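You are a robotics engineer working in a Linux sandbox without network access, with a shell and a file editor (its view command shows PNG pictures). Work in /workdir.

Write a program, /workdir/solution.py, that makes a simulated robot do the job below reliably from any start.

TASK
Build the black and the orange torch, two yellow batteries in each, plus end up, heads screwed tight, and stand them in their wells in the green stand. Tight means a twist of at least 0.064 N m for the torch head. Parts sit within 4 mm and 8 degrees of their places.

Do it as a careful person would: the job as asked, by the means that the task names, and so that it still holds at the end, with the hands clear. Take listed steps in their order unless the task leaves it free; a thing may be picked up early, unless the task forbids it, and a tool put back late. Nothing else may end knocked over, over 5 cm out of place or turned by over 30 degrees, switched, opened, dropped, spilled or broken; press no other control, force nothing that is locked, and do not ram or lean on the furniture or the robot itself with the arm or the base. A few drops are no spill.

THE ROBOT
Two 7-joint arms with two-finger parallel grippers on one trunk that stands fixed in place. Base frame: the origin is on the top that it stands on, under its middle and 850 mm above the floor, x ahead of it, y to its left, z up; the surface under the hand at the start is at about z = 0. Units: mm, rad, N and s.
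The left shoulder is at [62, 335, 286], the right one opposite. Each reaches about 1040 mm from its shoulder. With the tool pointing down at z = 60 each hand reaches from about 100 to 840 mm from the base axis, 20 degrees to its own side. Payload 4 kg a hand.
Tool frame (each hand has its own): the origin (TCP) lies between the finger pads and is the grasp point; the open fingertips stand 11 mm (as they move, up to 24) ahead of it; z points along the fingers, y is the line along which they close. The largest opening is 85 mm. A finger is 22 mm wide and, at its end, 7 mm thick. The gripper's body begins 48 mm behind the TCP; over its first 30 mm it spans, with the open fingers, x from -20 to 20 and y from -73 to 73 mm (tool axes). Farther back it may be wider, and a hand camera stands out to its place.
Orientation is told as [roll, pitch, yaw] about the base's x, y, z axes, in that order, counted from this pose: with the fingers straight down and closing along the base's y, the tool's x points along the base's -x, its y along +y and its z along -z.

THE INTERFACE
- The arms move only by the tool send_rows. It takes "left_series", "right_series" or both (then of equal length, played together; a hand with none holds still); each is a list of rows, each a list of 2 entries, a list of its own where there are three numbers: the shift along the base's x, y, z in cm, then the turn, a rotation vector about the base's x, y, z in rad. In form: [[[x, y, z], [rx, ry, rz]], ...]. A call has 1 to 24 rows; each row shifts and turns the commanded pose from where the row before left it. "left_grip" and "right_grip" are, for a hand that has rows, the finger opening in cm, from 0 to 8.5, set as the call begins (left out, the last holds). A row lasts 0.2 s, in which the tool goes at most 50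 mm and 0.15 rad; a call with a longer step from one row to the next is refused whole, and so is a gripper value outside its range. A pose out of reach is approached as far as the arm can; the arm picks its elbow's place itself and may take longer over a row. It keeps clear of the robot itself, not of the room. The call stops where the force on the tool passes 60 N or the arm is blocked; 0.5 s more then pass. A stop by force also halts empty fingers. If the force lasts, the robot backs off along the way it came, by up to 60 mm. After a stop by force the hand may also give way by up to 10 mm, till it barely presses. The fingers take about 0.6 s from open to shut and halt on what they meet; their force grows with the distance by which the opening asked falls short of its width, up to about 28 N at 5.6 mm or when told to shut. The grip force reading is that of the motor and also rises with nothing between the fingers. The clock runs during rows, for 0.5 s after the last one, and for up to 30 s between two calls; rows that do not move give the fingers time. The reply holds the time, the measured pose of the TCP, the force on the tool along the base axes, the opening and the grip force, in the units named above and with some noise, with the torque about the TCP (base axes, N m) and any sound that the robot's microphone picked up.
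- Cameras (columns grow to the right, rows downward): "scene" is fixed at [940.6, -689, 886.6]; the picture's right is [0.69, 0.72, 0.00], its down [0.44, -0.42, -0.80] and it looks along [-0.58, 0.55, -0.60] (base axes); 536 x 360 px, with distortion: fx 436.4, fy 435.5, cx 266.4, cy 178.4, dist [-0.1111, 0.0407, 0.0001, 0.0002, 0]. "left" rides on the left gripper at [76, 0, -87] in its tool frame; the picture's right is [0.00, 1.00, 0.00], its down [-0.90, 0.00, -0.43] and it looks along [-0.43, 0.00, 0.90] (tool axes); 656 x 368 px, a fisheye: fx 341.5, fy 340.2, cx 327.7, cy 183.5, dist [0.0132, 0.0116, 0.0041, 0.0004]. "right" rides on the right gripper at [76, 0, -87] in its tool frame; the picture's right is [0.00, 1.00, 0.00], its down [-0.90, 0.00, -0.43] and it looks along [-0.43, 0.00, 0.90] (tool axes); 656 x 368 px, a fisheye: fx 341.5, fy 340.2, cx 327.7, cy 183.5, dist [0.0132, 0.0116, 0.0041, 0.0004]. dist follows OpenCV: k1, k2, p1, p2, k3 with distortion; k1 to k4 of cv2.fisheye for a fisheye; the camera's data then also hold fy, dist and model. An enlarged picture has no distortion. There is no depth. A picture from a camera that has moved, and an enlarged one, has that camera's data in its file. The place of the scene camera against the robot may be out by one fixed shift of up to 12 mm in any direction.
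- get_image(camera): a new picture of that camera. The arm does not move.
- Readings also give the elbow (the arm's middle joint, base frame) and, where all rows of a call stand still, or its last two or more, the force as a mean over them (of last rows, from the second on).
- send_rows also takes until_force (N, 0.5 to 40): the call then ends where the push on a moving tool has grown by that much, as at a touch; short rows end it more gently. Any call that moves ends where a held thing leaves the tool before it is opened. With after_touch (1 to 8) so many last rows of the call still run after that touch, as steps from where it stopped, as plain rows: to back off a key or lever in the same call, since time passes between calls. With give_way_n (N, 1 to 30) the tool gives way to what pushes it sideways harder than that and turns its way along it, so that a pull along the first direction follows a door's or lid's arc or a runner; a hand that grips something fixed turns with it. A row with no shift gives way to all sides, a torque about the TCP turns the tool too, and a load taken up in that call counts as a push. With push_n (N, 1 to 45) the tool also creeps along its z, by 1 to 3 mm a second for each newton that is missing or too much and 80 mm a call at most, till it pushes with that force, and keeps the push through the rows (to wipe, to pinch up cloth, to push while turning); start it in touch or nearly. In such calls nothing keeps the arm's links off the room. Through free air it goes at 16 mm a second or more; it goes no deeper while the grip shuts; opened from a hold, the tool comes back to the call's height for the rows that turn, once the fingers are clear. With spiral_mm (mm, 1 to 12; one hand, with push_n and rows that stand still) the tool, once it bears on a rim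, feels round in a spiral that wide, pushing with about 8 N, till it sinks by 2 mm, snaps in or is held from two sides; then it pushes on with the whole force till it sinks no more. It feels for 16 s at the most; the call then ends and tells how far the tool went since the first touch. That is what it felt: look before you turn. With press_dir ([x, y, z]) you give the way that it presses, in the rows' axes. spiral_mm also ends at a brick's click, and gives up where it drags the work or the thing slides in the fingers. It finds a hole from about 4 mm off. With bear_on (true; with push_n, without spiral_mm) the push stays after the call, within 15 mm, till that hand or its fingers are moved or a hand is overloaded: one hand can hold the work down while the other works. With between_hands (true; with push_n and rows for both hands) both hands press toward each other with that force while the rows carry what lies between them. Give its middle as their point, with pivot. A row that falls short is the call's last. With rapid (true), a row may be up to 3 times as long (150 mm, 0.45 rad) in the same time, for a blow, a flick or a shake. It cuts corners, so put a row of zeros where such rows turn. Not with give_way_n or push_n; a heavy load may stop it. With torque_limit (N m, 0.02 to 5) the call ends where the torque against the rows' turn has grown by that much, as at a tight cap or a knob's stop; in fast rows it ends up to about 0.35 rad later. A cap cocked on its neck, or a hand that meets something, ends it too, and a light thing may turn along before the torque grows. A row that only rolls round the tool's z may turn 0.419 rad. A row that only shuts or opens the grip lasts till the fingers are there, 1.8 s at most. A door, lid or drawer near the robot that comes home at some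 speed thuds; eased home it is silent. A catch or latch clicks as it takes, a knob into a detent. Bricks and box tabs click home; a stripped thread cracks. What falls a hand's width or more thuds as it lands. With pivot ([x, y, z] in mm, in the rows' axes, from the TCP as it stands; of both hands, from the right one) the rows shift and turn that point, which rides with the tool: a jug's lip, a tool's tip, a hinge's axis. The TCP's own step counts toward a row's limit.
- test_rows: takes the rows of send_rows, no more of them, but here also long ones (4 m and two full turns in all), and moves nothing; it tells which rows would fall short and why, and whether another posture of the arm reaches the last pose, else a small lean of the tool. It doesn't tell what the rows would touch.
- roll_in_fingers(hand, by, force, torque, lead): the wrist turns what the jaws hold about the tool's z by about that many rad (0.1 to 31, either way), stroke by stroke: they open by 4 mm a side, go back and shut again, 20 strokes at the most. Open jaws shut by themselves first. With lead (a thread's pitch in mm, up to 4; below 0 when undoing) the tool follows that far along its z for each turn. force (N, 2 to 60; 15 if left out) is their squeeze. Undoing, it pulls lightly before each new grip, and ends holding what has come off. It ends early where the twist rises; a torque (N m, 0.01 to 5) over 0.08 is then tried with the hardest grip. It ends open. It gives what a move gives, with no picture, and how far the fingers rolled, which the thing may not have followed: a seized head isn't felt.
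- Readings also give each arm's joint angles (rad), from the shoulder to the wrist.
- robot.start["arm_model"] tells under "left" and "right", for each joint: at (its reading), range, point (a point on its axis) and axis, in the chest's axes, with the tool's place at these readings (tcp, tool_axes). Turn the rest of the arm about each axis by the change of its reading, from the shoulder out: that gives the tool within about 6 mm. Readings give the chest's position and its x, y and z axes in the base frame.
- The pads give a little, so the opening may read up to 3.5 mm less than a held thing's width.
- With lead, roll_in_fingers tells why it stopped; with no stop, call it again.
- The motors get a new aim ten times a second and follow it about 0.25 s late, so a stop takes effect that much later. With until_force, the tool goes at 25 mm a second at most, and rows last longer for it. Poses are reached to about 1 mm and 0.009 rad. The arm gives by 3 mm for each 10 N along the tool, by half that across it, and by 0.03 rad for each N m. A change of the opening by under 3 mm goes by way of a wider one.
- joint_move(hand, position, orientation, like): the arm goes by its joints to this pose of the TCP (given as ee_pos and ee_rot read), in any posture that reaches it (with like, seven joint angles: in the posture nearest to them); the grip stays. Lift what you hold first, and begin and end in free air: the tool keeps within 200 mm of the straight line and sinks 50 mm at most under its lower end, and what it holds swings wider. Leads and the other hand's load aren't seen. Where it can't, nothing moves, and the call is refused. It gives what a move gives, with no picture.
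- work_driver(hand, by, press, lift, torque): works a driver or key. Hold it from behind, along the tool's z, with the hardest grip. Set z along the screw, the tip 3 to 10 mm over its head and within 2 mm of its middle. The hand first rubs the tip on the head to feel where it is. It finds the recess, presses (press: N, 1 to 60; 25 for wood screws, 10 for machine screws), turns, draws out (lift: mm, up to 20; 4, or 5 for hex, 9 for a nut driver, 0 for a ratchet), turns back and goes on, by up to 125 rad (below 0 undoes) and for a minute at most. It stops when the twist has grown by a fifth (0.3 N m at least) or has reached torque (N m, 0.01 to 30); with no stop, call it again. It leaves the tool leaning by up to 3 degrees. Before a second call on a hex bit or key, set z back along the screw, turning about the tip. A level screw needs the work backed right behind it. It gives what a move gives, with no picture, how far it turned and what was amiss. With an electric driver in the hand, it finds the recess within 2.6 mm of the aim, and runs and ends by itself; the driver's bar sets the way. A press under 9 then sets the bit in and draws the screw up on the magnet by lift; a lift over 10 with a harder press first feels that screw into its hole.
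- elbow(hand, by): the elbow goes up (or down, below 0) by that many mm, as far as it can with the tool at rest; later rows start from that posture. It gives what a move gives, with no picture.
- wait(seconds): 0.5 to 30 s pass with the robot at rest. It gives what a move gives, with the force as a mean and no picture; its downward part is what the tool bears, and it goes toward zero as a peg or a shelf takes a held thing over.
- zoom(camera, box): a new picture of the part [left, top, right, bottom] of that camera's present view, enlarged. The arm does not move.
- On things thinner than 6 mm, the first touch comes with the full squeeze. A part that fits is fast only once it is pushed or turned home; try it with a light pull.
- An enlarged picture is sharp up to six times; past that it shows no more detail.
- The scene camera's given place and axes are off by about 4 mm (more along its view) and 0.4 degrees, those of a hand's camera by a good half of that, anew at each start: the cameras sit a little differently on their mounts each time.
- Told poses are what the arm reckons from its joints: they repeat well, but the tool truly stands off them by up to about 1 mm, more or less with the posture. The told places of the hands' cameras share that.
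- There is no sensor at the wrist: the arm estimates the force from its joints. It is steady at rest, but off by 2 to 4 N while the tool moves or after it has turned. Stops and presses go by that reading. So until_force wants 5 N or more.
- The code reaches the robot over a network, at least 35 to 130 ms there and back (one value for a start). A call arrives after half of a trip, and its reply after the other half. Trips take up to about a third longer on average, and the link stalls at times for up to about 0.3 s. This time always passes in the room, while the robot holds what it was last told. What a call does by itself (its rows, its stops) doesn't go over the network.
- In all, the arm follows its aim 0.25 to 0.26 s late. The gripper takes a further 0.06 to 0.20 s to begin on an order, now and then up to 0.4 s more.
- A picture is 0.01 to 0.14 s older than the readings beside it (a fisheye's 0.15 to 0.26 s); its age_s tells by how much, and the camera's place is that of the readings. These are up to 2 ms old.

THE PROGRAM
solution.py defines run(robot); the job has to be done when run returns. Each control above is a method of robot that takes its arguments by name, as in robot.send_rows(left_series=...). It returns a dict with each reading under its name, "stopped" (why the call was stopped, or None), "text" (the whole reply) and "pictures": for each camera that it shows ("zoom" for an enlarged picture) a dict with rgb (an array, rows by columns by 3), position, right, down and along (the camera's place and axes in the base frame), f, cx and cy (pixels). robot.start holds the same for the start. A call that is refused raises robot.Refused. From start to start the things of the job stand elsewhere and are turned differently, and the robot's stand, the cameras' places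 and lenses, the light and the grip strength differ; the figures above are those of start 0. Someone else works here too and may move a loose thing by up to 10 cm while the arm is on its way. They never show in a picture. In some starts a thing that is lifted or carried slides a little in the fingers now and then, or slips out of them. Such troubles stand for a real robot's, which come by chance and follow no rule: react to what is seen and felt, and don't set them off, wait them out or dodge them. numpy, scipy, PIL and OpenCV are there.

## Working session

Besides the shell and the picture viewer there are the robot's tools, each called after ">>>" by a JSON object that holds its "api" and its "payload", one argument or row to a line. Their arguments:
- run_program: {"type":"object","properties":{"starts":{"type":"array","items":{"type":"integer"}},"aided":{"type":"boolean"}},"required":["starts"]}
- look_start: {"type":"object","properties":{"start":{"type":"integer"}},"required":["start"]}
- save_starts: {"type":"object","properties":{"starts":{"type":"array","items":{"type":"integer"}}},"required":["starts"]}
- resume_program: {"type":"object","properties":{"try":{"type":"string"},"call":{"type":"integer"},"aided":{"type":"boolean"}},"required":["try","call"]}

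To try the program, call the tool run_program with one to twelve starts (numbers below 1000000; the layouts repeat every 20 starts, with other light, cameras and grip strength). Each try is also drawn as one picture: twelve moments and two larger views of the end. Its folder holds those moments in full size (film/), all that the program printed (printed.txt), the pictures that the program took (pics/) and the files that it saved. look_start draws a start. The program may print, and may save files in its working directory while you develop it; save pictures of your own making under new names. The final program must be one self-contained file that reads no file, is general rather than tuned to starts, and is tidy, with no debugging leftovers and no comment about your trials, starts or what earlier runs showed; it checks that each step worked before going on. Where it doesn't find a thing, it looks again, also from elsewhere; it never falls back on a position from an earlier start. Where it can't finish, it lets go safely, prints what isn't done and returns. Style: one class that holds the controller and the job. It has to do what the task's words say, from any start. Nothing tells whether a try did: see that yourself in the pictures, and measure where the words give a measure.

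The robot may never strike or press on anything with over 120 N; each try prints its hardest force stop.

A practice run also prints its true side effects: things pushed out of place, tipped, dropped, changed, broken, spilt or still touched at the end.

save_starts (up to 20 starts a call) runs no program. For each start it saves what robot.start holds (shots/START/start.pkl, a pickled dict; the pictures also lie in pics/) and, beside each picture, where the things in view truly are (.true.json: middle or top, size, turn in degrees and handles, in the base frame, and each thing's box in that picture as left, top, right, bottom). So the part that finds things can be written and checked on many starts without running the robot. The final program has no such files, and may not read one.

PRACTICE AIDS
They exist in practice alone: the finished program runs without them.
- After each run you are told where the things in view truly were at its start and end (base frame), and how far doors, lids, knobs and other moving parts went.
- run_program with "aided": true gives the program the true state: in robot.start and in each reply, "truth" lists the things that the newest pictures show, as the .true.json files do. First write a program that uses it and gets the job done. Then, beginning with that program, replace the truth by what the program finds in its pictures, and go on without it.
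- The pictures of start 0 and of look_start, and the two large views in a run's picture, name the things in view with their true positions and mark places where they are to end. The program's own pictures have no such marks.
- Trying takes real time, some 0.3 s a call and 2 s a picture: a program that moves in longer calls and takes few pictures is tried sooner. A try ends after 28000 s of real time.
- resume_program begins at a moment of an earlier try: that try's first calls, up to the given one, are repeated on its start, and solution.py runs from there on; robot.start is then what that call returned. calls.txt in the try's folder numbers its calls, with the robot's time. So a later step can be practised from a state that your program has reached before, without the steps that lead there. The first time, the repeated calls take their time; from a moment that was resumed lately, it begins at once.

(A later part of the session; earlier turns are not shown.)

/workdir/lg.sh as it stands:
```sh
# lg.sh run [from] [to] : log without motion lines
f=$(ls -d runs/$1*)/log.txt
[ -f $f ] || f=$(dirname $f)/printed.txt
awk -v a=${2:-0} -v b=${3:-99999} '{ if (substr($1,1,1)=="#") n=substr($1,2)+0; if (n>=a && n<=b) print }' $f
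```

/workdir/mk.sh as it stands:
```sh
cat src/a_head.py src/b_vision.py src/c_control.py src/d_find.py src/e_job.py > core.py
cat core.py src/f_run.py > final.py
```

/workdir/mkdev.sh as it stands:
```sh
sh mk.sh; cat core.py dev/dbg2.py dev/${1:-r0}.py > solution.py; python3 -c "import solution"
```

```bash
cd /workdir; sh lg.sh 021_start57 75 150 | grep -v "send\|join" | cut -c1-170 | head -80
```

```text
#75 t110 bring <yellow battery None [-0.  0.  1.]> <seat black rim [392.96 163.   221.41]> .
#75 t110  pick <yellow battery None [-0.  0.  1.]> <seat black rim [392.96 163.   221.41]>
#75 t110   search [<yellow battery None [-0.  0.  1.]>]
#76 t110    recognise left [382. -62.  25.] [<yellow battery None [-0.  0.  1.]>] 16
#77 t110       fit yellow battery top [383.25 -70.72  50.1 ] axis [-0. -0.  1.] share 0.50 n 105
#77 t110       fit yellow battery top [383.95 -54.49  76.94] axis [-0.  0.  1.] share 0.47 n 105
#77 t110       fit yellow battery top [383.19 -72.42   0.29] axis [ 0.  0. -1.] share 0.58 n 83
#77 t110       fit yellow battery top [383.88 -56.26  26.85] axis [-0.  0. -1.] share 0.47 n 85
#77 t110       fit yellow battery top [ 373.71 -104.47   12.99] axis [-0.42 -0.91  0.  ] share 0.47 n 129
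#77 t110       fit yellow battery top [ 371.5  -106.31   20.4 ] axis [-0.43 -0.88  0.2 ] share 0.66 n 127
#77 t110       fit yellow battery top [393.53 -77.86  40.01] axis [ 0.7  -0.72  0.  ] share 0.57 n 143
#77 t110       fit yellow battery top [395.99 -84.38  12.85] axis [ 0.8  -0.58 -0.14] share 0.63 n 150
#77 t110     = False
#77 t110    recognise left [288. 270.  25.] [<yellow battery None [-0.  0.  1.]>] 16
#78 t110     = False
#78 t110    recognise left [298. 242.  25.] [<yellow battery None [-0.  0.  1.]>] 16
#79 t110     = False
#79 t110    recognise left [300. 214.  25.] [<yellow battery None [-0.  0.  1.]>] 16
#80 t110       fit yellow battery top [306.03 209.82  35.52] axis [ 0.  0. -1.] share 0.47 n 131
#80 t110     = False
#85 t126    recognise left [388. -56.  25.] [<yellow battery None [-0.  0.  1.]>] 16
#86 t126       fit yellow battery top [384.86 -57.5    0.88] axis [-0.  0. -1.] share 0.52 n 131
#86 t126       fit yellow battery top [367.2  -62.84  26.75] axis [ 0. -0. -1.] share 0.49 n 140
#86 t126       fit yellow battery top [416.53 -66.69  13.05] axis [ 0.86 -0.51  0.01] share 0.72 n 172
#86 t126       fit yellow battery top [414.96 -67.29  17.  ] axis [ 0.85 -0.52  0.06] share 0.71 n 171
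#86 t126       fit yellow battery top [402.01 -69.25  39.84] axis [ 0.86 -0.5   0.02] share 0.99 n 168
#86 t126     = True
#86 t126   examine_end <yellow battery [402.01 -69.25  39.84] [ 0.87 -0.5   0.02]>
#87 t130    examine left <yellow battery [402.01 -69.25  39.84] [ 0.87 -0.5   0.02]>
#88 t130       fit yellow battery top [403.33 -70.73  39.84] axis [ 0.86 -0.51  0.04] share 0.77 n 126
#88 t130       fit yellow battery top [422.41 -72.79  13.01] axis [ 0.86 -0.5  -0.08] share 0.49 n 133
#88 t130       fit yellow battery top [359.08 -45.    39.2 ] axis [-0.87  0.5  -0.02] share 0.63 n 124
#88 t130       fit yellow battery top [378.91 -45.68  12.62] axis [-0.79  0.57 -0.22] share 0.50 n 137
#88 t130     key None
#88 t130   plan_grasp <yellow battery [403.33 -70.73  39.84] [ 0.86 -0.51  0.04]> <seat black rim [392.96 163.   221.41]>
#88 t130    = <grasp right [357.68 -43.33  53.8 ] z[ 0.69 -0.57 -0.45] x[-0.51  0.05 -0.86] o46.0 False>
#99 t157   examine right <yellow battery [403.33 -70.73  39.84] [ 0.86 -0.51  0.04]>
#100 t157       fit yellow battery top [400.92 -71.41  41.67] axis [ 0.85 -0.52  0.05] share 0.82 n 131
#100 t157       fit yellow battery top [358.63 -46.77  38.22] axis [-0.87  0.5  -0.03] share 0.67 n 139
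#100 t157       fit yellow battery top [414.25 -88.74   3.9 ] axis [-0.07 -0.3  -0.95] share 0.34 n 171
#100 t157    key None
#100 t157   plan_grasp <yellow battery [400.92 -71.41  41.67] [ 0.85 -0.52  0.05]> <seat black rim [392.96 163.   221.41]>
#100 t157    = <grasp right [355.38 -43.88  55.15] z[ 0.69 -0.57 -0.44] x[-0.51  0.04 -0.86] o46.0 False>
#104 t163   take right <yellow battery [400.92 -71.41  41.67] [ 0.85 -0.52  0.05]> <yellow battery [400.92 -71.41  41.67] [ 0.85 -0.52  0.05]>
#105 t164    = True
#106 t166   gauge right
#107 t166       fit yellow battery top [399.31 -76.15  76.38] axis [ 0.85 -0.52  0.04] share 0.84 n 55
#107 t166    = True
#107 t166    hold <yellow battery [-11.75   0.03  55.56] [-0.49 -0.    0.87]> None
#107 t166  hand_over right
#122 t199       fit yellow battery top [384.15 -72.41 191.47] axis [0.54 0.84 0.01] share 0.89 n 133
#124 t202   take left <yellow battery [400.92 -71.41  41.67] [ 0.85 -0.52  0.05]> <yellow battery [384.15 -72.41 191.47] [0.54 0.84 0.01]>
#125 t204    = True
#129 t210  insert left <seat black rim [392.96 163.   221.41]>
#132 t216   gauge left
#133 t216       fit yellow battery top [410.68 175.47 308.52] axis [ 0.07 -0.12  0.99] share 0.94 n 125
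#133 t216    = True
#133 t216    hold <yellow battery [0.89 0.03 2.04] [ 0. -0. -1.]> None
#134 t216       fit black rim top [393.65 163.   221.34] axis [ 0.07 -0.12  0.99] share 0.90 n 108
#138 t221   lower left <seat black rim [393.65 163.   221.36]> 24.00
#140 t224    = -0.45
#140 t224   feel_in left <seat black rim [393.65 163.   221.36]>
#141 t235         >> ['the left tool went since the first touch: [-4.3, 4.6, -26.6]']
#143 t237  count_batteries <black barrel [392.96 163.   221.41] [ 0.07 -0.12  0.99]>
#145 t238       fit black rim top [394.08 162.53 221.22] axis [ 0.07 -0.12  0.99] share 0.90 n 139
#145 t238   = 2
ok
#145 t238 END cpu 11
```

```bash
cd /workdir; rm -rf src_bak5; cp -r src src_bak5; sh mkdev.sh; df -h /workdir | tail -1; du -sh runs
```

```text
/dev/vda        252G  9.7G   72G  12% /
8.1G	runs
```

>>> {"api": "run_program", "payload": {
  "starts": [80,81,82,83,84,85,86,87,88,89,90,91],
  "aided": false
}}

```text
start 80: the program ran to its end; ended at 558 s after 330 calls; force stops 0; side effects: none; picture: runs/022_start80/film.png
truly, at the start (base frame, mm): torch barrel middle [338.0, 270.0, 162.0], turned -81.0 degrees; long life battery middle [493.0, 229.0, 25.0], turned -31.0 degrees; long life battery middle [284.0, -174.0, 25.0], turned -2.0 degrees; torch barrel middle [287.0, -124.0, 61.0], turned -67.0 degrees; long life battery middle [71.0, -133.0, 25.0], turned 52.0 degrees; long life battery middle [157.0, 161.0, 25.0], turned 106.0 degrees; torch head middle [323.0, 177.0, 51.0], turned -90.0 degrees; torch head middle [207.0, -97.0, 15.0], turned -87.0 degrees; inspection lamp switch middle [475.0, -98.0, 441.0], turned to -18.0 degrees (shut -18.0, open 18.0); torch head middle [500.0, -308.0, 135.0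], turned -82.0 degrees; torch head middle [500.0, -373.0, 135.0], turned -102.0 degrees; black torch switch middle [320.0, 265.0, 181.0], slid to -0.0 (shut 0.0, open 7.0); torch head middle [500.0, -438.0, 135.0], turned -87.0 degrees; torch middle [499.0, -308.0, 69.0], turned -82.0 degrees; torch middle [499.0, -372.0, 69.0], turned -102.0 degrees; torch middle [499.0, -438.0, 69.0], turned -87.0 degrees
truly, at the end (base frame, mm): torch barrel middle [395.0, -184.0, 67.0], turned -105.0 degrees; long life battery middle [395.0, -185.0, 47.0], turned -75.0 degrees; long life battery middle [394.0, -267.0, 47.0], turned -160.0 degrees; torch barrel middle [394.0, -266.0, 67.0], turned -134.0 degrees; long life battery middle [394.0, -268.0, 97.0], turned 69.0 degrees; long life battery middle [396.0, -185.0, 97.0], turned 132.0 degrees; torch head middle [396.0, -184.0, 133.0], turned -144.0 degrees; torch head middle [395.0, -267.0, 133.0], turned -95.0 degrees; tester contact slider middle [230.0, -477.0, 40.0], slid to 30.0 (shut 0.0, open 30.0); torch head middle [500.0, -438.0, 135.0], turned -87.0 degrees; battery test button middle [192.0, -470.0, 26.0], slid to -0.0 (shut 0.0, open 3.0); blackened torch bulb middle [365.0, -450.0, 19.0], turned -90.0 degrees; acrylic post middle [95.0, 566.0, 39.0], turned -90.0 degrees; acrylic post middle [95.0, 614.0, 39.0], turned -90.0 degrees; battery tester middle [217.0, -435.0, 24.0], turned -90.0 degrees; optical fibre middle [309.0, 309.0, 106.0]
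truly, parts that move: inspection lamp switch turns from -18 (shut) to 18 (open) degrees: -18 at the start, -18 to -18 on the way, -18 at the end; black torch switch slides from 0 (shut) to 7 (open) mm: -0 at the start, -0 to -0 on the way, -0 at the end; orange torch switch slides from 0 (shut) to 7 (open) mm: 0 at the start, 0 to 0 on the way, -0 at the end; sprung fixture plate slides from 0 (shut) to 4 (open) mm: -0 at the start, -0 to 0.6 on the way, -0 at the end; blue torch switch slides from 0 (shut) to 7 (open) mm: 0 at the start, 0 to 0 on the way, 0 at the end; limit switch roller lever turns from 0 (shut) to 9 (open) degrees: -0 at the start, -0 to 0.8 on the way, -0 at the end; tester contact slider slides from 0 (shut) to 30 (open) mm: 30 at the start, 30 to 30 on the way, 30 at the end; battery test button slides from 0 (shut) to 3 (open) mm: -0 at the start, -0 to -0 on the way, -0 at the end
#326 Both torches are built and stand in their wells.

start 81: the program ran to its end; ended at 571 s after 330 calls; force stops 0; side effects: none; picture: runs/022_start81/film.png
truly, at the start (base frame, mm): torch barrel middle [388.0, 170.0, 162.0], turned -81.0 degrees; long life battery middle [272.0, -200.0, 25.0], turned 123.0 degrees; long life battery middle [205.0, -276.0, 25.0], turned 170.0 degrees; torch barrel middle [188.0, -91.0, 61.0], turned 55.0 degrees; long life battery middle [261.0, 125.0, 25.0], turned -134.0 degrees; long life battery middle [217.0, -198.0, 25.0], turned -85.0 degrees; torch head middle [373.0, 77.0, 51.0], turned -90.0 degrees; torch head middle [330.0, -262.0, 15.0], turned -65.0 degrees; black torch switch middle [370.0, 165.0, 181.0], slid to -0.0 (shut 0.0, open 7.0); inspection lamp switch middle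 [525.0, -198.0, 441.0], turned to -18.0 degrees (shut -18.0, open 18.0); optical fibre middle [359.0, 209.0, 106.0]; optical fibre middle [422.0, 174.0, 97.0]; sprung fixture plate middle [374.0, 145.0, 57.0], slid to -0.0 (shut 0.0, open 4.0); optical fibre middle [399.0, -52.0, 60.0]; limit switch roller lever middle [343.0, 15.0, 26.0], turned to -0.0 degrees (shut 0.0, open 9.0); orange torch switch middle [203.0, -102.0, 79.0], slid to 0.0 (shut 0.0, open 7.0)
truly, at the end (base frame, mm): torch barrel middle [444.0, -283.0, 67.0], turned -135.0 degrees; torch barrel middle [445.0, -367.0, 67.0], turned -149.0 degrees; long life battery middle [444.0, -285.0, 47.0], turned -160.0 degrees; torch head middle [444.0, -284.0, 133.0], turned 155.0 degrees; torch head middle [445.0, -368.0, 133.0], turned -104.0 degrees; tester contact slider middle [280.0, -577.0, 40.0], slid to 30.0 (shut 0.0, open 30.0); battery test button middle [242.0, -570.0, 26.0], slid to -0.0 (shut 0.0, open 3.0); battery tester middle [267.0, -535.0, 24.0], turned -90.0 degrees; acrylic post middle [145.0, 514.0, 39.0], turned -90.0 degrees; blackened torch bulb middle [415.0, -550.0, 19.0], turned -90.0 degrees; torch head middle [550.0, -538.0, 135.0], turned -87.0 degrees; acrylic post middle [145.0, 466.0, 39.0], turned -90.0 degrees; torch bulb middle [415.0, -510.0, 19.0], turned -90.0 degrees; rechargeable battery middle [295.0, -401.0, 29.0], turned -65.0 degrees; bulb rack middle [415.0, -530.0, 8.0], turned -90.0 degrees; alkaline battery middle [243.0, -399.0, 29.0], turned -115.0 degrees
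truly, parts that move: black torch switch slides from 0 (shut) to 7 (open) mm: -0 at the start, -0 to -0 on the way, -0 at the end; inspection lamp switch turns from -18 (shut) to 18 (open) degrees: -18 at the start, -18 to -18 on the way, -18 at the end; sprung fixture plate slides from 0 (shut) to 4 (open) mm: -0 at the start, -0 to 0.1 on the way, -0 at the end; limit switch roller lever turns from 0 (shut) to 9 (open) degrees: -0 at the start, -0 to -0 on the way, -0 at the end; orange torch switch slides from 0 (shut) to 7 (open) mm: 0 at the start, 0 to 0 on the way, -0 at the end; blue torch switch slides from 0 (shut) to 7 (open) mm: 0 at the start, 0 to 0 on the way, 0 at the end; red torch switch slides from 0 (shut) to 7 (open) mm: 0 at the start, 0 to 0 on the way, 0 at the end; tester contact slider slides from 0 (shut) to 30 (open) mm: 30 at the start, 30 to 30 on the way, 30 at the end
#64 the left hand missed the yellow battery
#66 the yellow battery is not where it was
#328 Both torches are built and stand in their wells.

start 82: the program ran to its end; ended at 587 s after 341 calls; force stops 0; side effects: none; picture: runs/022_start82/film.png
truly, at the start (base frame, mm): torch barrel middle [388.0, 120.0, 162.0], turned -81.0 degrees; long life battery middle [209.0, -205.0, 25.0], turned 78.0 degrees; long life battery middle [401.0, -267.0, 25.0], turned -93.0 degrees; torch barrel middle [228.0, -124.0, 61.0], turned 7.0 degrees; long life battery middle [29.0, -126.0, 25.0], turned 64.0 degrees; long life battery middle [285.0, 50.0, 25.0], turned 89.0 degrees; torch head middle [373.0, 27.0, 51.0], turned -90.0 degrees; torch head middle [273.0, -277.0, 15.0], turned -61.0 degrees; inspection lamp switch middle [525.0, -248.0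, 441.0], turned to -18.0 degrees (shut -18.0, open 18.0); black torch switch middle [370.0, 115.0, 181.0], slid to -0.0 (shut 0.0, open 7.0); optical fibre middle [422.0, 124.0, 97.0]; optical fibre middle [358.0, 159.0, 106.0]; sprung fixture plate middle [374.0, 95.0, 57.0], slid to -0.0 (shut 0.0, open 4.0); torch head middle [550.0, -458.0, 135.0], turned -82.0 degrees; alkaline battery middle [347.0, -396.0, 29.0], turned -40.0 degrees; rechargeable battery middle [295.0, -394.0, 29.0], turned -90.0 degrees
truly, at the end (base frame, mm): torch barrel middle [444.0, -334.0, 67.0], turned -136.0 degrees; long life battery middle [445.0, -335.0, 97.0], turned 63.0 degrees; long life battery middle [445.0, -418.0, 47.0], turned -93.0 degrees; torch barrel middle [446.0, -417.0, 67.0], turned -150.0 degrees; long life battery middle [445.0, -418.0, 97.0], turned 33.0 degrees; long life battery middle [444.0, -335.0, 47.0], turned 50.0 degrees; torch head middle [445.0, -334.0, 133.0], turned 137.0 degrees; torch head middle [446.0, -418.0, 133.0], turned -99.0 degrees; tester contact slider middle [280.0, -627.0, 40.0], slid to 30.0 (shut 0.0, open 30.0); battery test button middle [242.0, -620.0, 26.0], slid to -0.0 (shut 0.0, open 3.0); battery tester middle [267.0, -585.0, 24.0], turned -90.0 degrees; rechargeable battery middle [295.0, -451.0, 29.0], turned -65.0 degrees; alkaline battery middle [243.0, -449.0, 29.0], turned -115.0 degrees; zinc carbon battery middle [347.0, -453.0, 29.0], turned -15.0 degrees; torch bulb middle [415.0, -560.0, 19.0], turned -90.0 degrees; blackened torch bulb middle [415.0, -600.0, 19.0], turned -90.0 degrees
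truly, parts that move: inspection lamp switch turns from -18 (shut) to 18 (open) degrees: -18 at the start, -18 to -18 on the way, -18 at the end; black torch switch slides from 0 (shut) to 7 (open) mm: -0 at the start, -0 to -0 on the way, -0 at the end; sprung fixture plate slides from 0 (shut) to 4 (open) mm: -0 at the start, -0 to 0.2 on the way, -0 at the end; limit switch roller lever turns from 0 (shut) to 9 (open) degrees: -0 at the start, -0 to -0 on the way, -0 at the end; orange torch switch slides from 0 (shut) to 7 (open) mm: 0 at the start, 0 to 0 on the way, -0 at the end; blue torch switch slides from 0 (shut) to 7 (open) mm: 0 at the start, 0 to 0 on the way, 0 at the end; red torch switch slides from 0 (shut) to 7 (open) mm: 0 at the start, 0 to 0 on the way, 0 at the end; tester contact slider slides from 0 (shut) to 30 (open) mm: 30 at the start, 30 to 30 on the way, 30 at the end
#71 the yellow battery slipped from the left hand
#219 the right hand missed the yellow battery
#221 the yellow battery is not where it was
#340 Both torches are built and stand in their wells.

start 83: the program ran to its end; ended at 529 s after 321 calls; force stops 0; side effects: none; picture: runs/022_start83/film.png
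truly, at the start (base frame, mm): torch barrel middle [338.0, 270.0, 162.0], turned -81.0 degrees; long life battery middle [119.0, -51.0, 25.0], turned 20.0 degrees; long life battery middle [215.0, 48.0, 25.0], turned 21.0 degrees; torch barrel middle [299.0, -130.0, 61.0], turned -44.0 degrees; long life battery middle [213.0, 200.0, 25.0], turned 135.0 degrees; long life battery middle [28.0, -136.0, 25.0], turned 139.0 degrees; torch head middle [323.0, 177.0, 51.0], turned -90.0 degrees; torch head middle [259.0, -57.0, 15.0], turned -81.0 degrees; inspection lamp switch middle [475.0, -98.0, 441.0], turned to -18.0 degrees (shut -18.0, open 18.0); black torch switch middle [320.0, 265.0, 181.0], slid to -0.0 (shut 0.0, open 7.0); optical fibre middle [309.0, 309.0, 106.0]; optical fibre middle [372.0, 274.0, 97.0]; sprung fixture plate middle [324.0, 245.0, 57.0], slid to -0.0 (shut 0.0, open 4.0); torch head middle [500.0, -308.0, 135.0], turned -82.0 degrees; torch bulb middle [565.0, -43.0, 40.0], turned 160.0 degrees; limit switch roller lever middle [293.0, 115.0, 26.0], turned to -0.0 degrees (shut 0.0, open 9.0)
truly, at the end (base frame, mm): torch barrel middle [395.0, -183.0, 67.0], turned -106.0 degrees; long life battery middle [396.0, -268.0, 47.0], turned -80.0 degrees; long life battery middle [396.0, -184.0, 97.0], turned 36.0 degrees; torch barrel middle [395.0, -266.0, 67.0], turned -121.0 degrees; long life battery middle [396.0, -184.0, 47.0], turned 126.0 degrees; long life battery middle [395.0, -267.0, 97.0], turned 110.0 degrees; torch head middle [396.0, -183.0, 133.0], turned -149.0 degrees; torch head middle [396.0, -267.0, 133.0], turned -80.0 degrees; tester contact slider middle [230.0, -477.0, 40.0], slid to 30.0 (shut 0.0, open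 30.0); battery test button middle [192.0, -470.0, 26.0], slid to -0.0 (shut 0.0, open 3.0); torch head middle [500.0, -438.0, 135.0], turned -87.0 degrees; blackened torch bulb middle [365.0, -450.0, 19.0], turned -90.0 degrees; acrylic post middle [95.0, 566.0, 39.0], turned -90.0 degrees; green torch switch middle [481.0, -439.0, 87.0], slid to 0.0 (shut 0.0, open 7.0); acrylic post middle [95.0, 614.0, 39.0], turned -90.0 degrees; battery tester middle [217.0, -435.0, 24.0], turned -90.0 degrees
truly, parts that move: inspection lamp switch turns from -18 (shut) to 18 (open) degrees: -18 at the start, -18 to -18 on the way, -18 at the end; black torch switch slides from 0 (shut) to 7 (open) mm: -0 at the start, -0 to -0 on the way, 0 at the end; sprung fixture plate slides from 0 (shut) to 4 (open) mm: -0 at the start, -0 to -0 on the way, -0 at the end; limit switch roller lever turns from 0 (shut) to 9 (open) degrees: -0 at the start, -0 to -0 on the way, -0 at the end; orange torch switch slides from 0 (shut) to 7 (open) mm: 0 at the start, 0 to 0 on the way, 0 at the end; blue torch switch slides from 0 (shut) to 7 (open) mm: 0 at the start, 0 to 0 on the way, 0 at the end; red torch switch slides from 0 (shut) to 7 (open) mm: 0 at the start, 0 to 0 on the way, 0 at the end; tester contact slider slides from 0 (shut) to 30 (open) mm: 30 at the start, 30 to 30 on the way, 30 at the end
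#235 the right hand missed the yellow battery
#237 the yellow battery is not where it was
#319 Both torches are built and stand in their wells.

start 84: the program ran to its end; ended at 489 s after 312 calls; force stops 0; side effects: none; picture: runs/022_start84/film.png
truly, at the start (base frame, mm): torch barrel middle [388.0, 220.0, 162.0], turned -81.0 degrees; long life battery middle [276.0, 70.0, 25.0], turned -44.0 degrees; long life battery middle [247.0, -125.0, 25.0], turned 55.0 degrees; torch barrel middle [165.0, -126.0, 61.0], turned 114.0 degrees; long life battery middle [284.0, -70.0, 25.0], turned 7.0 degrees; long life battery middle [430.0, -152.0, 25.0], turned -62.0 degrees; torch head middle [373.0, 127.0, 51.0], turned -90.0 degrees; torch head middle [260.0, -195.0, 15.0], turned -99.0 degrees; inspection lamp switch middle [525.0, -148.0, 441.0], turned to -18.0 degrees (shut -18.0, open 18.0); black torch switch middle [370.0, 215.0, 181.0], slid to -0.0 (shut 0.0, open 7.0); torch head middle [550.0, -358.0, 135.0], turned -82.0 degrees; torch head middle [550.0, -423.0, 135.0], turned -102.0 degrees; red torch switch middle [531.0, -419.0, 87.0], slid to 0.0 (shut 0.0, open 7.0); torch head middle [550.0, -488.0, 135.0], turned -87.0 degrees; torch middle [549.0, -358.0, 69.0], turned -82.0 degrees; optical fibre middle [422.0, 224.0, 97.0]
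truly, at the end (base frame, mm): torch barrel middle [445.0, -233.0, 67.0], turned -150.0 degrees; long life battery middle [445.0, -235.0, 47.0], turned -110.0 degrees; long life battery middle [446.0, -317.0, 97.0], turned 63.0 degrees; torch barrel middle [445.0, -316.0, 67.0], turned -120.0 degrees; long life battery middle [445.0, -235.0, 97.0], turned -33.0 degrees; long life battery middle [445.0, -317.0, 47.0], turned -79.0 degrees; torch head middle [445.0, -234.0, 133.0], turned 129.0 degrees; torch head middle [446.0, -316.0, 133.0], turned -35.0 degrees; tester contact slider middle [280.0, -527.0, 40.0], slid to 30.0 (shut 0.0, open 30.0); battery test button middle [242.0, -520.0, 26.0], slid to -0.0 (shut 0.0, open 3.0); acrylic post middle [145.0, 564.0, 39.0], turned -90.0 degrees; battery tester middle [267.0, -485.0, 24.0], turned -90.0 degrees; acrylic post middle [145.0, 516.0, 39.0], turned -90.0 degrees; blackened torch bulb middle [415.0, -500.0, 19.0], turned -90.0 degrees; post holder middle [145.0, 540.0, 10.0], turned -90.0 degrees; torch head middle [550.0, -488.0, 135.0], turned -87.0 degrees
truly, parts that move: inspection lamp switch turns from -18 (shut) to 18 (open) degrees: -18 at the start, -18 to -18 on the way, -18 at the end; black torch switch slides from 0 (shut) to 7 (open) mm: -0 at the start, -0 to -0 on the way, -0 at the end; red torch switch slides from 0 (shut) to 7 (open) mm: 0 at the start, 0 to 0 on the way, 0 at the end; sprung fixture plate slides from 0 (shut) to 4 (open) mm: -0 at the start, -0 to 0.1 on the way, -0 at the end; tester contact slider slides from 0 (shut) to 30 (open) mm: 30 at the start, 30 to 30 on the way, 30 at the end; battery test button slides from 0 (shut) to 3 (open) mm: -0 at the start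, -0 to -0 on the way, -0 at the end; limit switch roller lever turns from 0 (shut) to 9 (open) degrees: -0 at the start, -0 to -0 on the way, -0 at the end; orange torch switch slides from 0 (shut) to 7 (open) mm: 0 at the start, 0 to 0 on the way, -0 at the end
#310 Both torches are built and stand in their wells.

start 85: the program ran to its end; ended at 569 s after 319 calls; force stops 0; side effects: none; picture: runs/022_start85/film.png
truly, at the start (base frame, mm): torch barrel middle [338.0, 271.0, 162.0], turned -81.0 degrees; long life battery middle [172.0, -122.0, 25.0], turned -176.0 degrees; long life battery middle [244.0, -77.0, 25.0], turned 82.0 degrees; torch barrel middle [83.0, -67.0, 61.0], turned 130.0 degrees; long life battery middle [227.0, 125.0, 25.0], turned -79.0 degrees; long life battery middle [52.0, -186.0, 25.0], turned -12.0 degrees; torch head middle [323.0, 177.0, 51.0], turned -90.0 degrees; torch head middle [192.0, -17.0, 15.0], turned -39.0 degrees; inspection lamp switch middle [475.0, -98.0, 441.0], turned to -18.0 degrees (shut -18.0, open 18.0); black torch switch middle [320.0, 265.0, 181.0], slid to -0.0 (shut 0.0, open 7.0); optical fibre middle [308.0, 309.0, 106.0]; optical fibre middle [372.0, 274.0, 97.0]; torch head middle [500.0, -308.0, 135.0], turned -82.0 degrees; sprung fixture plate middle [324.0, 245.0, 57.0], slid to -0.0 (shut 0.0, open 4.0); torch head middle [500.0, -372.0, 135.0], turned -102.0 degrees; alkaline battery middle [297.0, -246.0, 29.0], turned -40.0 degrees
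truly, at the end (base frame, mm): torch barrel middle [395.0, -183.0, 67.0], turned -104.0 degrees; long life battery middle [396.0, -267.0, 47.0], turned -78.0 degrees; long life battery middle [395.0, -184.0, 97.0], turned 110.0 degrees; torch barrel middle [395.0, -267.0, 67.0], turned -46.0 degrees; long life battery middle [396.0, -184.0, 47.0], turned -108.0 degrees; long life battery middle [396.0, -267.0, 97.0], turned 81.0 degrees; torch head middle [395.0, -183.0, 133.0], turned -141.0 degrees; torch head middle [395.0, -267.0, 133.0], turned 23.0 degrees; tester contact slider middle [230.0, -477.0, 40.0], slid to 30.0 (shut 0.0, open 30.0); battery test button middle [192.0, -470.0, 26.0], slid to -0.0 (shut 0.0, open 3.0); torch head middle [500.0, -438.0, 135.0], turned -87.0 degrees; blackened torch bulb middle [365.0, -450.0, 19.0], turned -90.0 degrees; acrylic post middle [95.0, 566.0, 39.0], turned -90.0 degrees; acrylic post middle [95.0, 614.0, 39.0], turned -90.0 degrees; green torch switch middle [481.0, -439.0, 87.0], slid to 0.0 (shut 0.0, open 7.0); battery tester middle [218.0, -435.0, 24.0], turned -90.0 degrees
truly, parts that move: inspection lamp switch turns from -18 (shut) to 18 (open) degrees: -18 at the start, -18 to -18 on the way, -18 at the end; black torch switch slides from 0 (shut) to 7 (open) mm: -0 at the start, -0 to 0.1 on the way, -0 at the end; sprung fixture plate slides from 0 (shut) to 4 (open) mm: -0 at the start, -0 to 0.2 on the way, -0 at the end; orange torch switch slides from 0 (shut) to 7 (open) mm: 0 at the start, 0 to 0 on the way, -0 at the end; blue torch switch slides from 0 (shut) to 7 (open) mm: 0 at the start, 0 to 0 on the way, 0 at the end; red torch switch slides from 0 (shut) to 7 (open) mm: 0 at the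 start, 0 to 0 on the way, 0 at the end; tester contact slider slides from 0 (shut) to 30 (open) mm: 30 at the start, 30 to 30 on the way, 30 at the end; battery test button slides from 0 (shut) to 3 (open) mm: -0 at the start, -0 to -0 on the way, -0 at the end
#314 Both torches are built and stand in their wells.

start 86: the program ran to its end; ended at 649 s after 340 calls; force stops 0; side effects: none; picture: runs/022_start86/film.png
truly, at the start (base frame, mm): torch barrel middle [338.0, 270.0, 162.0], turned -81.0 degrees; long life battery middle [57.0, -163.0, 25.0], turned 114.0 degrees; long life battery middle [302.0, -149.0, 25.0], turned 4.0 degrees; torch barrel middle [110.0, 34.0, 61.0], turned 146.0 degrees; long life battery middle [266.0, -29.0, 25.0], turned -51.0 degrees; long life battery middle [311.0, -96.0, 25.0], turned -18.0 degrees; torch head middle [323.0, 177.0, 51.0], turned -90.0 degrees; torch head middle [238.0, -112.0, 15.0], turned -76.0 degrees; inspection lamp switch middle [475.0, -98.0, 441.0], turned to -18.0 degrees (shut -18.0, open 18.0); black torch switch middle [320.0, 265.0, 181.0], slid to -0.0 (shut 0.0, open 7.0); torch head middle [500.0, -308.0, 135.0], turned -82.0 degrees; alkaline battery middle [297.0, -246.0, 29.0], turned -40.0 degrees; optical fibre middle [372.0, 274.0, 97.0]; rechargeable battery middle [245.0, -244.0, 29.0], turned -90.0 degrees; torch head middle [500.0, -373.0, 135.0], turned -102.0 degrees; optical fibre middle [309.0, 309.0, 106.0]
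truly, at the end (base frame, mm): torch barrel middle [396.0, -183.0, 67.0], turned -151.0 degrees; long life battery middle [394.0, -269.0, 97.0], turned 102.0 degrees; torch barrel middle [394.0, -267.0, 67.0], turned -135.0 degrees; torch head middle [396.0, -183.0, 133.0], turned 168.0 degrees; torch head middle [395.0, -268.0, 133.0], turned -86.0 degrees; tester contact slider middle [230.0, -477.0, 40.0], slid to 30.0 (shut 0.0, open 30.0); battery test button middle [192.0, -470.0, 26.0], slid to -0.0 (shut 0.0, open 3.0); torch head middle [500.0, -438.0, 135.0], turned -87.0 degrees; blackened torch bulb middle [365.0, -450.0, 19.0], turned -90.0 degrees; green torch switch middle [481.0, -439.0, 87.0], slid to 0.0 (shut 0.0, open 7.0); battery tester middle [217.0, -435.0, 24.0], turned -90.0 degrees; optical fibre middle [309.0, 309.0, 106.0]; torch bulb middle [365.0, -410.0, 19.0], turned -90.0 degrees; bulb rack middle [365.0, -430.0, 8.0], turned -90.0 degrees; torch head middle [500.0, -373.0, 135.0], turned -102.0 degrees; torch middle [499.0, -438.0, 69.0], turned -87.0 degrees
truly, parts that move: inspection lamp switch turns from -18 (shut) to 18 (open) degrees: -18 at the start, -18 to -18 on the way, -18 at the end; black torch switch slides from 0 (shut) to 7 (open) mm: -0 at the start, -0 to -0 on the way, 0 at the end; orange torch switch slides from 0 (shut) to 7 (open) mm: 0 at the start, 0 to 0 on the way, -0 at the end; sprung fixture plate slides from 0 (shut) to 4 (open) mm: -0 at the start, -0 to 0.6 on the way, -0 at the end; limit switch roller lever turns from 0 (shut) to 9 (open) degrees: -0 at the start, -0 to 0.8 on the way, -0 at the end; blue torch switch slides from 0 (shut) to 7 (open) mm: 0 at the start, 0 to 0 on the way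, 0 at the end; red torch switch slides from 0 (shut) to 7 (open) mm: 0 at the start, 0 to 0 on the way, 0 at the end; tester contact slider slides from 0 (shut) to 30 (open) mm: 30 at the start, 30 to 30 on the way, 30 at the end
#254 the left hand missed the yellow battery
#256 the yellow battery is not where it was
#335 Both torches are built and stand in their wells.

start 87: the program ran to its end; ended at 580 s after 341 calls; force stops 0; side effects: none; picture: runs/022_start87/film.png
truly, at the start (base frame, mm): torch barrel middle [388.0, 170.0, 162.0], turned -81.0 degrees; long life battery middle [311.0, -90.0, 25.0], turned 112.0 degrees; long life battery middle [320.0, -242.0, 25.0], turned -50.0 degrees; torch barrel middle [132.0, -226.0, 61.0], turned 130.0 degrees; long life battery middle [145.0, -113.0, 25.0], turned -26.0 degrees; long life battery middle [262.0, 66.0, 25.0], turned 155.0 degrees; torch head middle [373.0, 77.0, 51.0], turned -90.0 degrees; torch head middle [263.0, -176.0, 15.0], turned -89.0 degrees; inspection lamp switch middle [525.0, -198.0, 441.0], turned to -18.0 degrees (shut -18.0, open 18.0); torch head middle [550.0, -408.0, 135.0], turned -82.0 degrees; black torch switch middle [370.0, 165.0, 181.0], slid to -0.0 (shut 0.0, open 7.0); torch head middle [550.0, -473.0, 135.0], turned -102.0 degrees; torch middle [549.0, -408.0, 69.0], turned -82.0 degrees; red torch switch middle [531.0, -469.0, 87.0], slid to 0.0 (shut 0.0, open 7.0); torch head middle [550.0, -538.0, 135.0], turned -87.0 degrees; alkaline battery middle [347.0, -346.0, 29.0], turned -40.0 degrees
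truly, at the end (base frame, mm): torch barrel middle [445.0, -283.0, 67.0], turned -134.0 degrees; long life battery middle [445.0, -368.0, 47.0], turned 34.0 degrees; long life battery middle [445.0, -368.0, 97.0], turned -165.0 degrees; torch barrel middle [445.0, -367.0, 67.0], turned -151.0 degrees; long life battery middle [445.0, -285.0, 97.0], turned -35.0 degrees; long life battery middle [446.0, -285.0, 47.0], turned 113.0 degrees; torch head middle [446.0, -284.0, 133.0], turned 126.0 degrees; torch head middle [446.0, -368.0, 133.0], turned 172.0 degrees; tester contact slider middle [280.0, -577.0, 40.0], slid to 30.0 (shut 0.0, open 30.0); battery test button middle [242.0, -570.0, 26.0], slid to -0.0 (shut 0.0, open 3.0); battery tester middle [267.0, -535.0, 24.0], turned -90.0 degrees; acrylic post middle [145.0, 514.0, 39.0], turned -90.0 degrees; blackened torch bulb middle [415.0, -550.0, 19.0], turned -90.0 degrees; torch head middle [550.0, -538.0, 135.0], turned -87.0 degrees; acrylic post middle [145.0, 466.0, 39.0], turned -90.0 degrees; torch bulb middle [415.0, -510.0, 19.0], turned -90.0 degrees
truly, parts that move: inspection lamp switch turns from -18 (shut) to 18 (open) degrees: -18 at the start, -18 to -18 on the way, -18 at the end; black torch switch slides from 0 (shut) to 7 (open) mm: -0 at the start, -0 to -0 on the way, -0 at the end; red torch switch slides from 0 (shut) to 7 (open) mm: 0 at the start, 0 to 0 on the way, 0 at the end; orange torch switch slides from 0 (shut) to 7 (open) mm: 0 at the start, 0 to 0 on the way, -0 at the end; blue torch switch slides from 0 (shut) to 7 (open) mm: 0 at the start, 0 to 0 on the way, 0 at the end; tester contact slider slides from 0 (shut) to 30 (open) mm: 30 at the start, 30 to 30 on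 the way, 30 at the end; battery test button slides from 0 (shut) to 3 (open) mm: -0 at the start, -0 to -0 on the way, -0 at the end; sprung fixture plate slides from 0 (shut) to 4 (open) mm: -0 at the start, -0 to 0.2 on the way, -0 at the end
#69 the yellow battery slipped from the left hand
#91 no hand can grip the yellow battery
#215 the orange barrel did not go into the tube
#339 Both torches are built and stand in their wells.

start 88: the program ran to its end; ended at 570 s after 317 calls; force stops 0; side effects: none; picture: runs/022_start88/film.png
truly, at the start (base frame, mm): torch barrel middle [338.0, 271.0, 162.0], turned -81.0 degrees; long life battery middle [474.0, 6.0, 25.0], turned -96.0 degrees; long life battery middle [207.0, 262.0, 25.0], turned 89.0 degrees; torch barrel middle [74.0, -68.0, 61.0], turned 121.0 degrees; long life battery middle [186.0, 198.0, 25.0], turned -39.0 degrees; long life battery middle [150.0, 45.0, 25.0], turned -2.0 degrees; torch head middle [323.0, 177.0, 51.0], turned -90.0 degrees; torch head middle [154.0, -151.0, 15.0], turned -87.0 degrees; optical fibre middle [350.0, 48.0, 60.0]; optical fibre middle [439.0, -48.0, 56.0]; black torch switch middle [320.0, 265.0, 181.0], slid to -0.0 (shut 0.0, open 7.0); limit switch roller lever middle [293.0, 116.0, 26.0], turned to -0.0 degrees (shut 0.0, open 9.0); torch bulb middle [565.0, -43.0, 40.0], turned 160.0 degrees; white wire middle [482.0, 569.0, 2.0]; optical fibre middle [372.0, 274.0, 97.0]; banana plug middle [448.0, 159.0, 6.0], turned -62.0 degrees
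truly, at the end (base frame, mm): torch barrel middle [395.0, -183.0, 67.0], turned -148.0 degrees; long life battery middle [395.0, -184.0, 47.0], turned -17.0 degrees; torch barrel middle [395.0, -267.0, 67.0], turned -134.0 degrees; long life battery middle [395.0, -184.0, 97.0], turned -107.0 degrees; long life battery middle [395.0, -269.0, 97.0], turned -28.0 degrees; torch head middle [395.0, -184.0, 133.0], turned 172.0 degrees; torch head middle [395.0, -268.0, 133.0], turned -82.0 degrees; tester contact slider middle [230.0, -477.0, 40.0], slid to 30.0 (shut 0.0, open 30.0); torch head middle [500.0, -438.0, 135.0], turned -87.0 degrees; battery test button middle [192.0, -470.0, 26.0], slid to -0.0 (shut 0.0, open 3.0); blackened torch bulb middle [365.0, -450.0, 19.0], turned -90.0 degrees; acrylic post middle [95.0, 566.0, 39.0], turned -90.0 degrees; acrylic post middle [95.0, 614.0, 39.0], turned -90.0 degrees; green torch switch middle [481.0, -439.0, 87.0], slid to 0.0 (shut 0.0, open 7.0); battery tester middle [218.0, -435.0, 24.0], turned -90.0 degrees; optical fibre middle [308.0, 309.0, 106.0]
truly, parts that move: black torch switch slides from 0 (shut) to 7 (open) mm: -0 at the start, -0 to -0 on the way, -0 at the end; limit switch roller lever turns from 0 (shut) to 9 (open) degrees: -0 at the start, -0 to -0 on the way, -0 at the end; orange torch switch slides from 0 (shut) to 7 (open) mm: 0 at the start, 0 to 0 on the way, -0 at the end; sprung fixture plate slides from 0 (shut) to 4 (open) mm: -0 at the start, -0 to 0.2 on the way, -0 at the end; blue torch switch slides from 0 (shut) to 7 (open) mm: 0 at the start, 0 to 0 on the way, 0 at the end; red torch switch slides from 0 (shut) to 7 (open) mm: 0 at the start, 0 to 0 on the way,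 0 at the end; tester contact slider slides from 0 (shut) to 30 (open) mm: 30 at the start, 30 to 30 on the way, 30 at the end; battery test button slides from 0 (shut) to 3 (open) mm: -0 at the start, -0 to -0 on the way, -0 at the end
#313 Both torches are built and stand in their wells.

start 89: the program ran to its end; ended at 642 s after 364 calls; force stops 0; side effects: none; picture: runs/022_start89/film.png
truly, at the start (base frame, mm): torch barrel middle [338.0, 370.0, 162.0], turned -81.0 degrees; long life battery middle [67.0, 159.0, 25.0], turned -150.0 degrees; long life battery middle [267.0, -40.0, 25.0], turned -173.0 degrees; torch barrel middle [-40.0, 97.0, 61.0], turned 127.0 degrees; long life battery middle [265.0, 47.0, 25.0], turned 135.0 degrees; long life battery middle [213.0, 207.0, 25.0], turned 134.0 degrees; torch head middle [323.0, 277.0, 51.0], turned -90.0 degrees; torch head middle [146.0, -41.0, 15.0], turned -52.0 degrees; black torch switch middle [320.0, 365.0, 181.0], slid to -0.0 (shut 0.0, open 7.0); optical fibre middle [372.0, 374.0, 97.0]; optical fibre middle [309.0, 409.0, 106.0]; sprung fixture plate middle [324.0, 345.0, 57.0], slid to -0.0 (shut 0.0, open 4.0); torch head middle [500.0, -208.0, 135.0], turned -82.0 degrees; limit switch roller lever middle [293.0, 215.0, 26.0], turned to -0.0 degrees (shut 0.0, open 9.0); blue torch switch middle [481.0, -210.0, 87.0], slid to 0.0 (shut 0.0, open 7.0); torch head middle [500.0, -273.0, 135.0], turned -102.0 degrees
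truly, at the end (base frame, mm): torch barrel middle [395.0, -83.0, 67.0], turned -136.0 degrees; long life battery middle [395.0, -168.0, 47.0], turned -114.0 degrees; torch barrel middle [396.0, -167.0, 67.0], turned -135.0 degrees; torch head middle [396.0, -83.0, 133.0], turned -11.0 degrees; torch head middle [396.0, -167.0, 133.0], turned -33.0 degrees; optical fibre middle [309.0, 409.0, 106.0]; optical fibre middle [372.0, 374.0, 97.0]; tester contact slider middle [230.0, -377.0, 40.0], slid to 30.0 (shut 0.0, open 30.0); acrylic post middle [95.0, 666.0, 39.0], turned -90.0 degrees; sprung fixture plate middle [324.0, 345.0, 57.0], slid to -0.0 (shut 0.0, open 4.0); acrylic post middle [95.0, 714.0, 39.0], turned -90.0 degrees; battery test button middle [192.0, -370.0, 26.0], slid to -0.0 (shut 0.0, open 3.0); torch head middle [500.0, -338.0, 135.0], turned -87.0 degrees; post holder middle [95.0, 690.0, 10.0], turned -90.0 degrees; white wire middle [482.0, 669.0, 2.0]; blackened torch bulb middle [365.0, -350.0, 19.0], turned -90.0 degrees
truly, parts that move: black torch switch slides from 0 (shut) to 7 (open) mm: -0 at the start, -0 to -0 on the way, -0 at the end; sprung fixture plate slides from 0 (shut) to 4 (open) mm: -0 at the start, -0 to 0.5 on the way, -0 at the end; limit switch roller lever turns from 0 (shut) to 9 (open) degrees: -0 at the start, -0 to 0.6 on the way, -0 at the end; blue torch switch slides from 0 (shut) to 7 (open) mm: 0 at the start, 0 to 0 on the way, 0 at the end; inspection lamp switch turns from -18 (shut) to 18 (open) degrees: -18 at the start, -18 to -18 on the way, -18 at the end; red torch switch slides from 0 (shut) to 7 (open) mm: 0 at the start, 0 to 0 on the way, 0 at the end; green torch switch slides from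 0 (shut) to 7 (open) mm: 0 at the start, 0 to 0 on the way, 0 at the end; tester contact slider slides from 0 (shut) to 30 (open) mm: 30 at the start, 30 to 30 on the way, 30 at the end
#201 the orange barrel slipped from the left hand
#361 Both torches are built and stand in their wells.

start 90: the program ran to its end; ended at 564 s after 327 calls; force stops 0; side effects: none; picture: runs/022_start90/film.png
truly, at the start (base frame, mm): torch barrel middle [388.0, 321.0, 162.0], turned -81.0 degrees; long life battery middle [45.0, 73.0, 25.0], turned 19.0 degrees; long life battery middle [90.0, -32.0, 25.0], turned 17.0 degrees; torch barrel middle [202.0, 95.0, 61.0], turned 53.0 degrees; long life battery middle [103.0, -84.0, 25.0], turned -177.0 degrees; long life battery middle [363.0, -26.0, 25.0], turned -121.0 degrees; torch head middle [373.0, 227.0, 51.0], turned -90.0 degrees; torch head middle [276.0, -99.0, 15.0], turned -50.0 degrees; black torch switch middle [370.0, 315.0, 181.0], slid to -0.0 (shut 0.0, open 7.0); optical fibre middle [358.0, 359.0, 106.0]; optical fibre middle [422.0, 324.0, 97.0]; torch head middle [550.0, -258.0, 135.0], turned -82.0 degrees; sprung fixture plate middle [374.0, 295.0, 57.0], slid to -0.0 (shut 0.0, open 4.0); alkaline battery middle [347.0, -196.0, 29.0], turned -40.0 degrees; rechargeable battery middle [295.0, -194.0, 29.0], turned -90.0 degrees; orange torch switch middle [217.0, 83.0, 79.0], slid to 0.0 (shut 0.0, open 7.0)
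truly, at the end (base frame, mm): torch barrel middle [444.0, -132.0, 67.0], turned -135.0 degrees; long life battery middle [444.0, -134.0, 97.0], turned 154.0 degrees; long life battery middle [446.0, -217.0, 47.0], turned 100.0 degrees; torch barrel middle [444.0, -217.0, 67.0], turned -45.0 degrees; long life battery middle [446.0, -217.0, 97.0], turned -64.0 degrees; long life battery middle [444.0, -134.0, 47.0], turned -137.0 degrees; torch head middle [444.0, -133.0, 133.0], turned -26.0 degrees; torch head middle [445.0, -217.0, 133.0], turned 29.0 degrees; acrylic post middle [145.0, 616.0, 39.0], turned -90.0 degrees; tester contact slider middle [280.0, -427.0, 40.0], slid to 30.0 (shut 0.0, open 30.0); optical fibre middle [358.0, 359.0, 106.0]; acrylic post middle [145.0, 664.0, 39.0], turned -90.0 degrees; battery test button middle [242.0, -420.0, 26.0], slid to -0.0 (shut 0.0, open 3.0); post holder middle [145.0, 640.0, 10.0], turned -90.0 degrees; battery tester middle [268.0, -385.0, 24.0], turned -90.0 degrees; optical fibre middle [422.0, 324.0, 97.0]
truly, parts that move: black torch switch slides from 0 (shut) to 7 (open) mm: -0 at the start, -0 to 0.1 on the way, -0 at the end; sprung fixture plate slides from 0 (shut) to 4 (open) mm: -0 at the start, -0 to 0.2 on the way, -0 at the end; orange torch switch slides from 0 (shut) to 7 (open) mm: 0 at the start, 0 to 0 on the way, -0 at the end; inspection lamp switch turns from -18 (shut) to 18 (open) degrees: -18 at the start, -18 to -18 on the way, -18 at the end; blue torch switch slides from 0 (shut) to 7 (open) mm: 0 at the start, 0 to 0 on the way, 0 at the end; red torch switch slides from 0 (shut) to 7 (open) mm: 0 at the start, 0 to 0 on the way, 0 at the end; tester contact slider slides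 from 0 (shut) to 30 (open) mm: 30 at the start, 30 to 30 on the way, 30 at the end; green torch switch slides from 0 (shut) to 7 (open) mm: 0 at the start, 0 to 0 on the way, 0 at the end
#322 Both torches are built and stand in their wells.

start 91: the program ran to its end; ended at 497 s after 303 calls; force stops 0; side effects: none; picture: runs/022_start91/film.png
truly, at the start (base frame, mm): torch barrel middle [338.0, 270.0, 162.0], turned -81.0 degrees; long life battery middle [326.0, -116.0, 25.0], turned 35.0 degrees; long life battery middle [83.0, -102.0, 25.0], turned -178.0 degrees; torch barrel middle [205.0, 28.0, 61.0], turned 143.0 degrees; long life battery middle [210.0, 198.0, 25.0], turned -113.0 degrees; long life battery middle [208.0, 114.0, 25.0], turned 5.0 degrees; torch head middle [323.0, 177.0, 51.0], turned -90.0 degrees; torch head middle [214.0, -84.0, 15.0], turned -60.0 degrees; inspection lamp switch middle [475.0, -98.0, 441.0], turned to -18.0 degrees (shut -18.0, open 18.0); black torch switch middle [320.0, 265.0, 181.0], slid to -0.0 (shut 0.0, open 7.0); optical fibre middle [350.0, 48.0, 60.0]; orange torch switch middle [216.0, 43.0, 79.0], slid to 0.0 (shut 0.0, open 7.0); torch bulb middle [565.0, -43.0, 40.0], turned 160.0 degrees; limit switch roller lever middle [293.0, 115.0, 26.0], turned to -0.0 degrees (shut 0.0, open 9.0); optical fibre middle [309.0, 309.0, 106.0]; optical fibre middle [372.0, 274.0, 97.0]
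truly, at the end (base frame, mm): torch barrel middle [395.0, -184.0, 67.0], turned -105.0 degrees; long life battery middle [395.0, -268.0, 47.0], turned 65.0 degrees; long life battery middle [395.0, -268.0, 97.0], turned 15.0 degrees; torch barrel middle [395.0, -267.0, 67.0], turned -120.0 degrees; long life battery middle [396.0, -185.0, 47.0], turned -118.0 degrees; long life battery middle [396.0, -185.0, 97.0], turned 6.0 degrees; torch head middle [396.0, -184.0, 133.0], turned -144.0 degrees; torch head middle [396.0, -268.0, 133.0], turned -145.0 degrees; tester contact slider middle [230.0, -477.0, 40.0], slid to 30.0 (shut 0.0, open 30.0); torch head middle [500.0, -438.0, 135.0], turned -87.0 degrees; battery test button middle [192.0, -470.0, 26.0], slid to -0.0 (shut 0.0, open 3.0); blackened torch bulb middle [365.0, -450.0, 19.0], turned -90.0 degrees; acrylic post middle [95.0, 566.0, 39.0], turned -90.0 degrees; acrylic post middle [95.0, 614.0, 39.0], turned -90.0 degrees; battery tester middle [217.0, -435.0, 24.0], turned -90.0 degrees; optical fibre middle [309.0, 309.0, 106.0]
truly, parts that move: inspection lamp switch turns from -18 (shut) to 18 (open) degrees: -18 at the start, -18 to -18 on the way, -18 at the end; black torch switch slides from 0 (shut) to 7 (open) mm: -0 at the start, -0 to -0 on the way, -0 at the end; orange torch switch slides from 0 (shut) to 7 (open) mm: 0 at the start, 0 to 0.1 on the way, -0 at the end; limit switch roller lever turns from 0 (shut) to 9 (open) degrees: -0 at the start, -0 to -0 on the way, -0 at the end; sprung fixture plate slides from 0 (shut) to 4 (open) mm: -0 at the start, -0 to -0 on the way, -0 at the end; blue torch switch slides from 0 (shut) to 7 (open) mm: 0 at the start, 0 to 0 on the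 way, 0 at the end; red torch switch slides from 0 (shut) to 7 (open) mm: 0 at the start, 0 to 0 on the way, 0 at the end; tester contact slider slides from 0 (shut) to 30 (open) mm: 30 at the start, 30 to 30 on the way, 30 at the end
#301 Both torches are built and stand in their wells.
```

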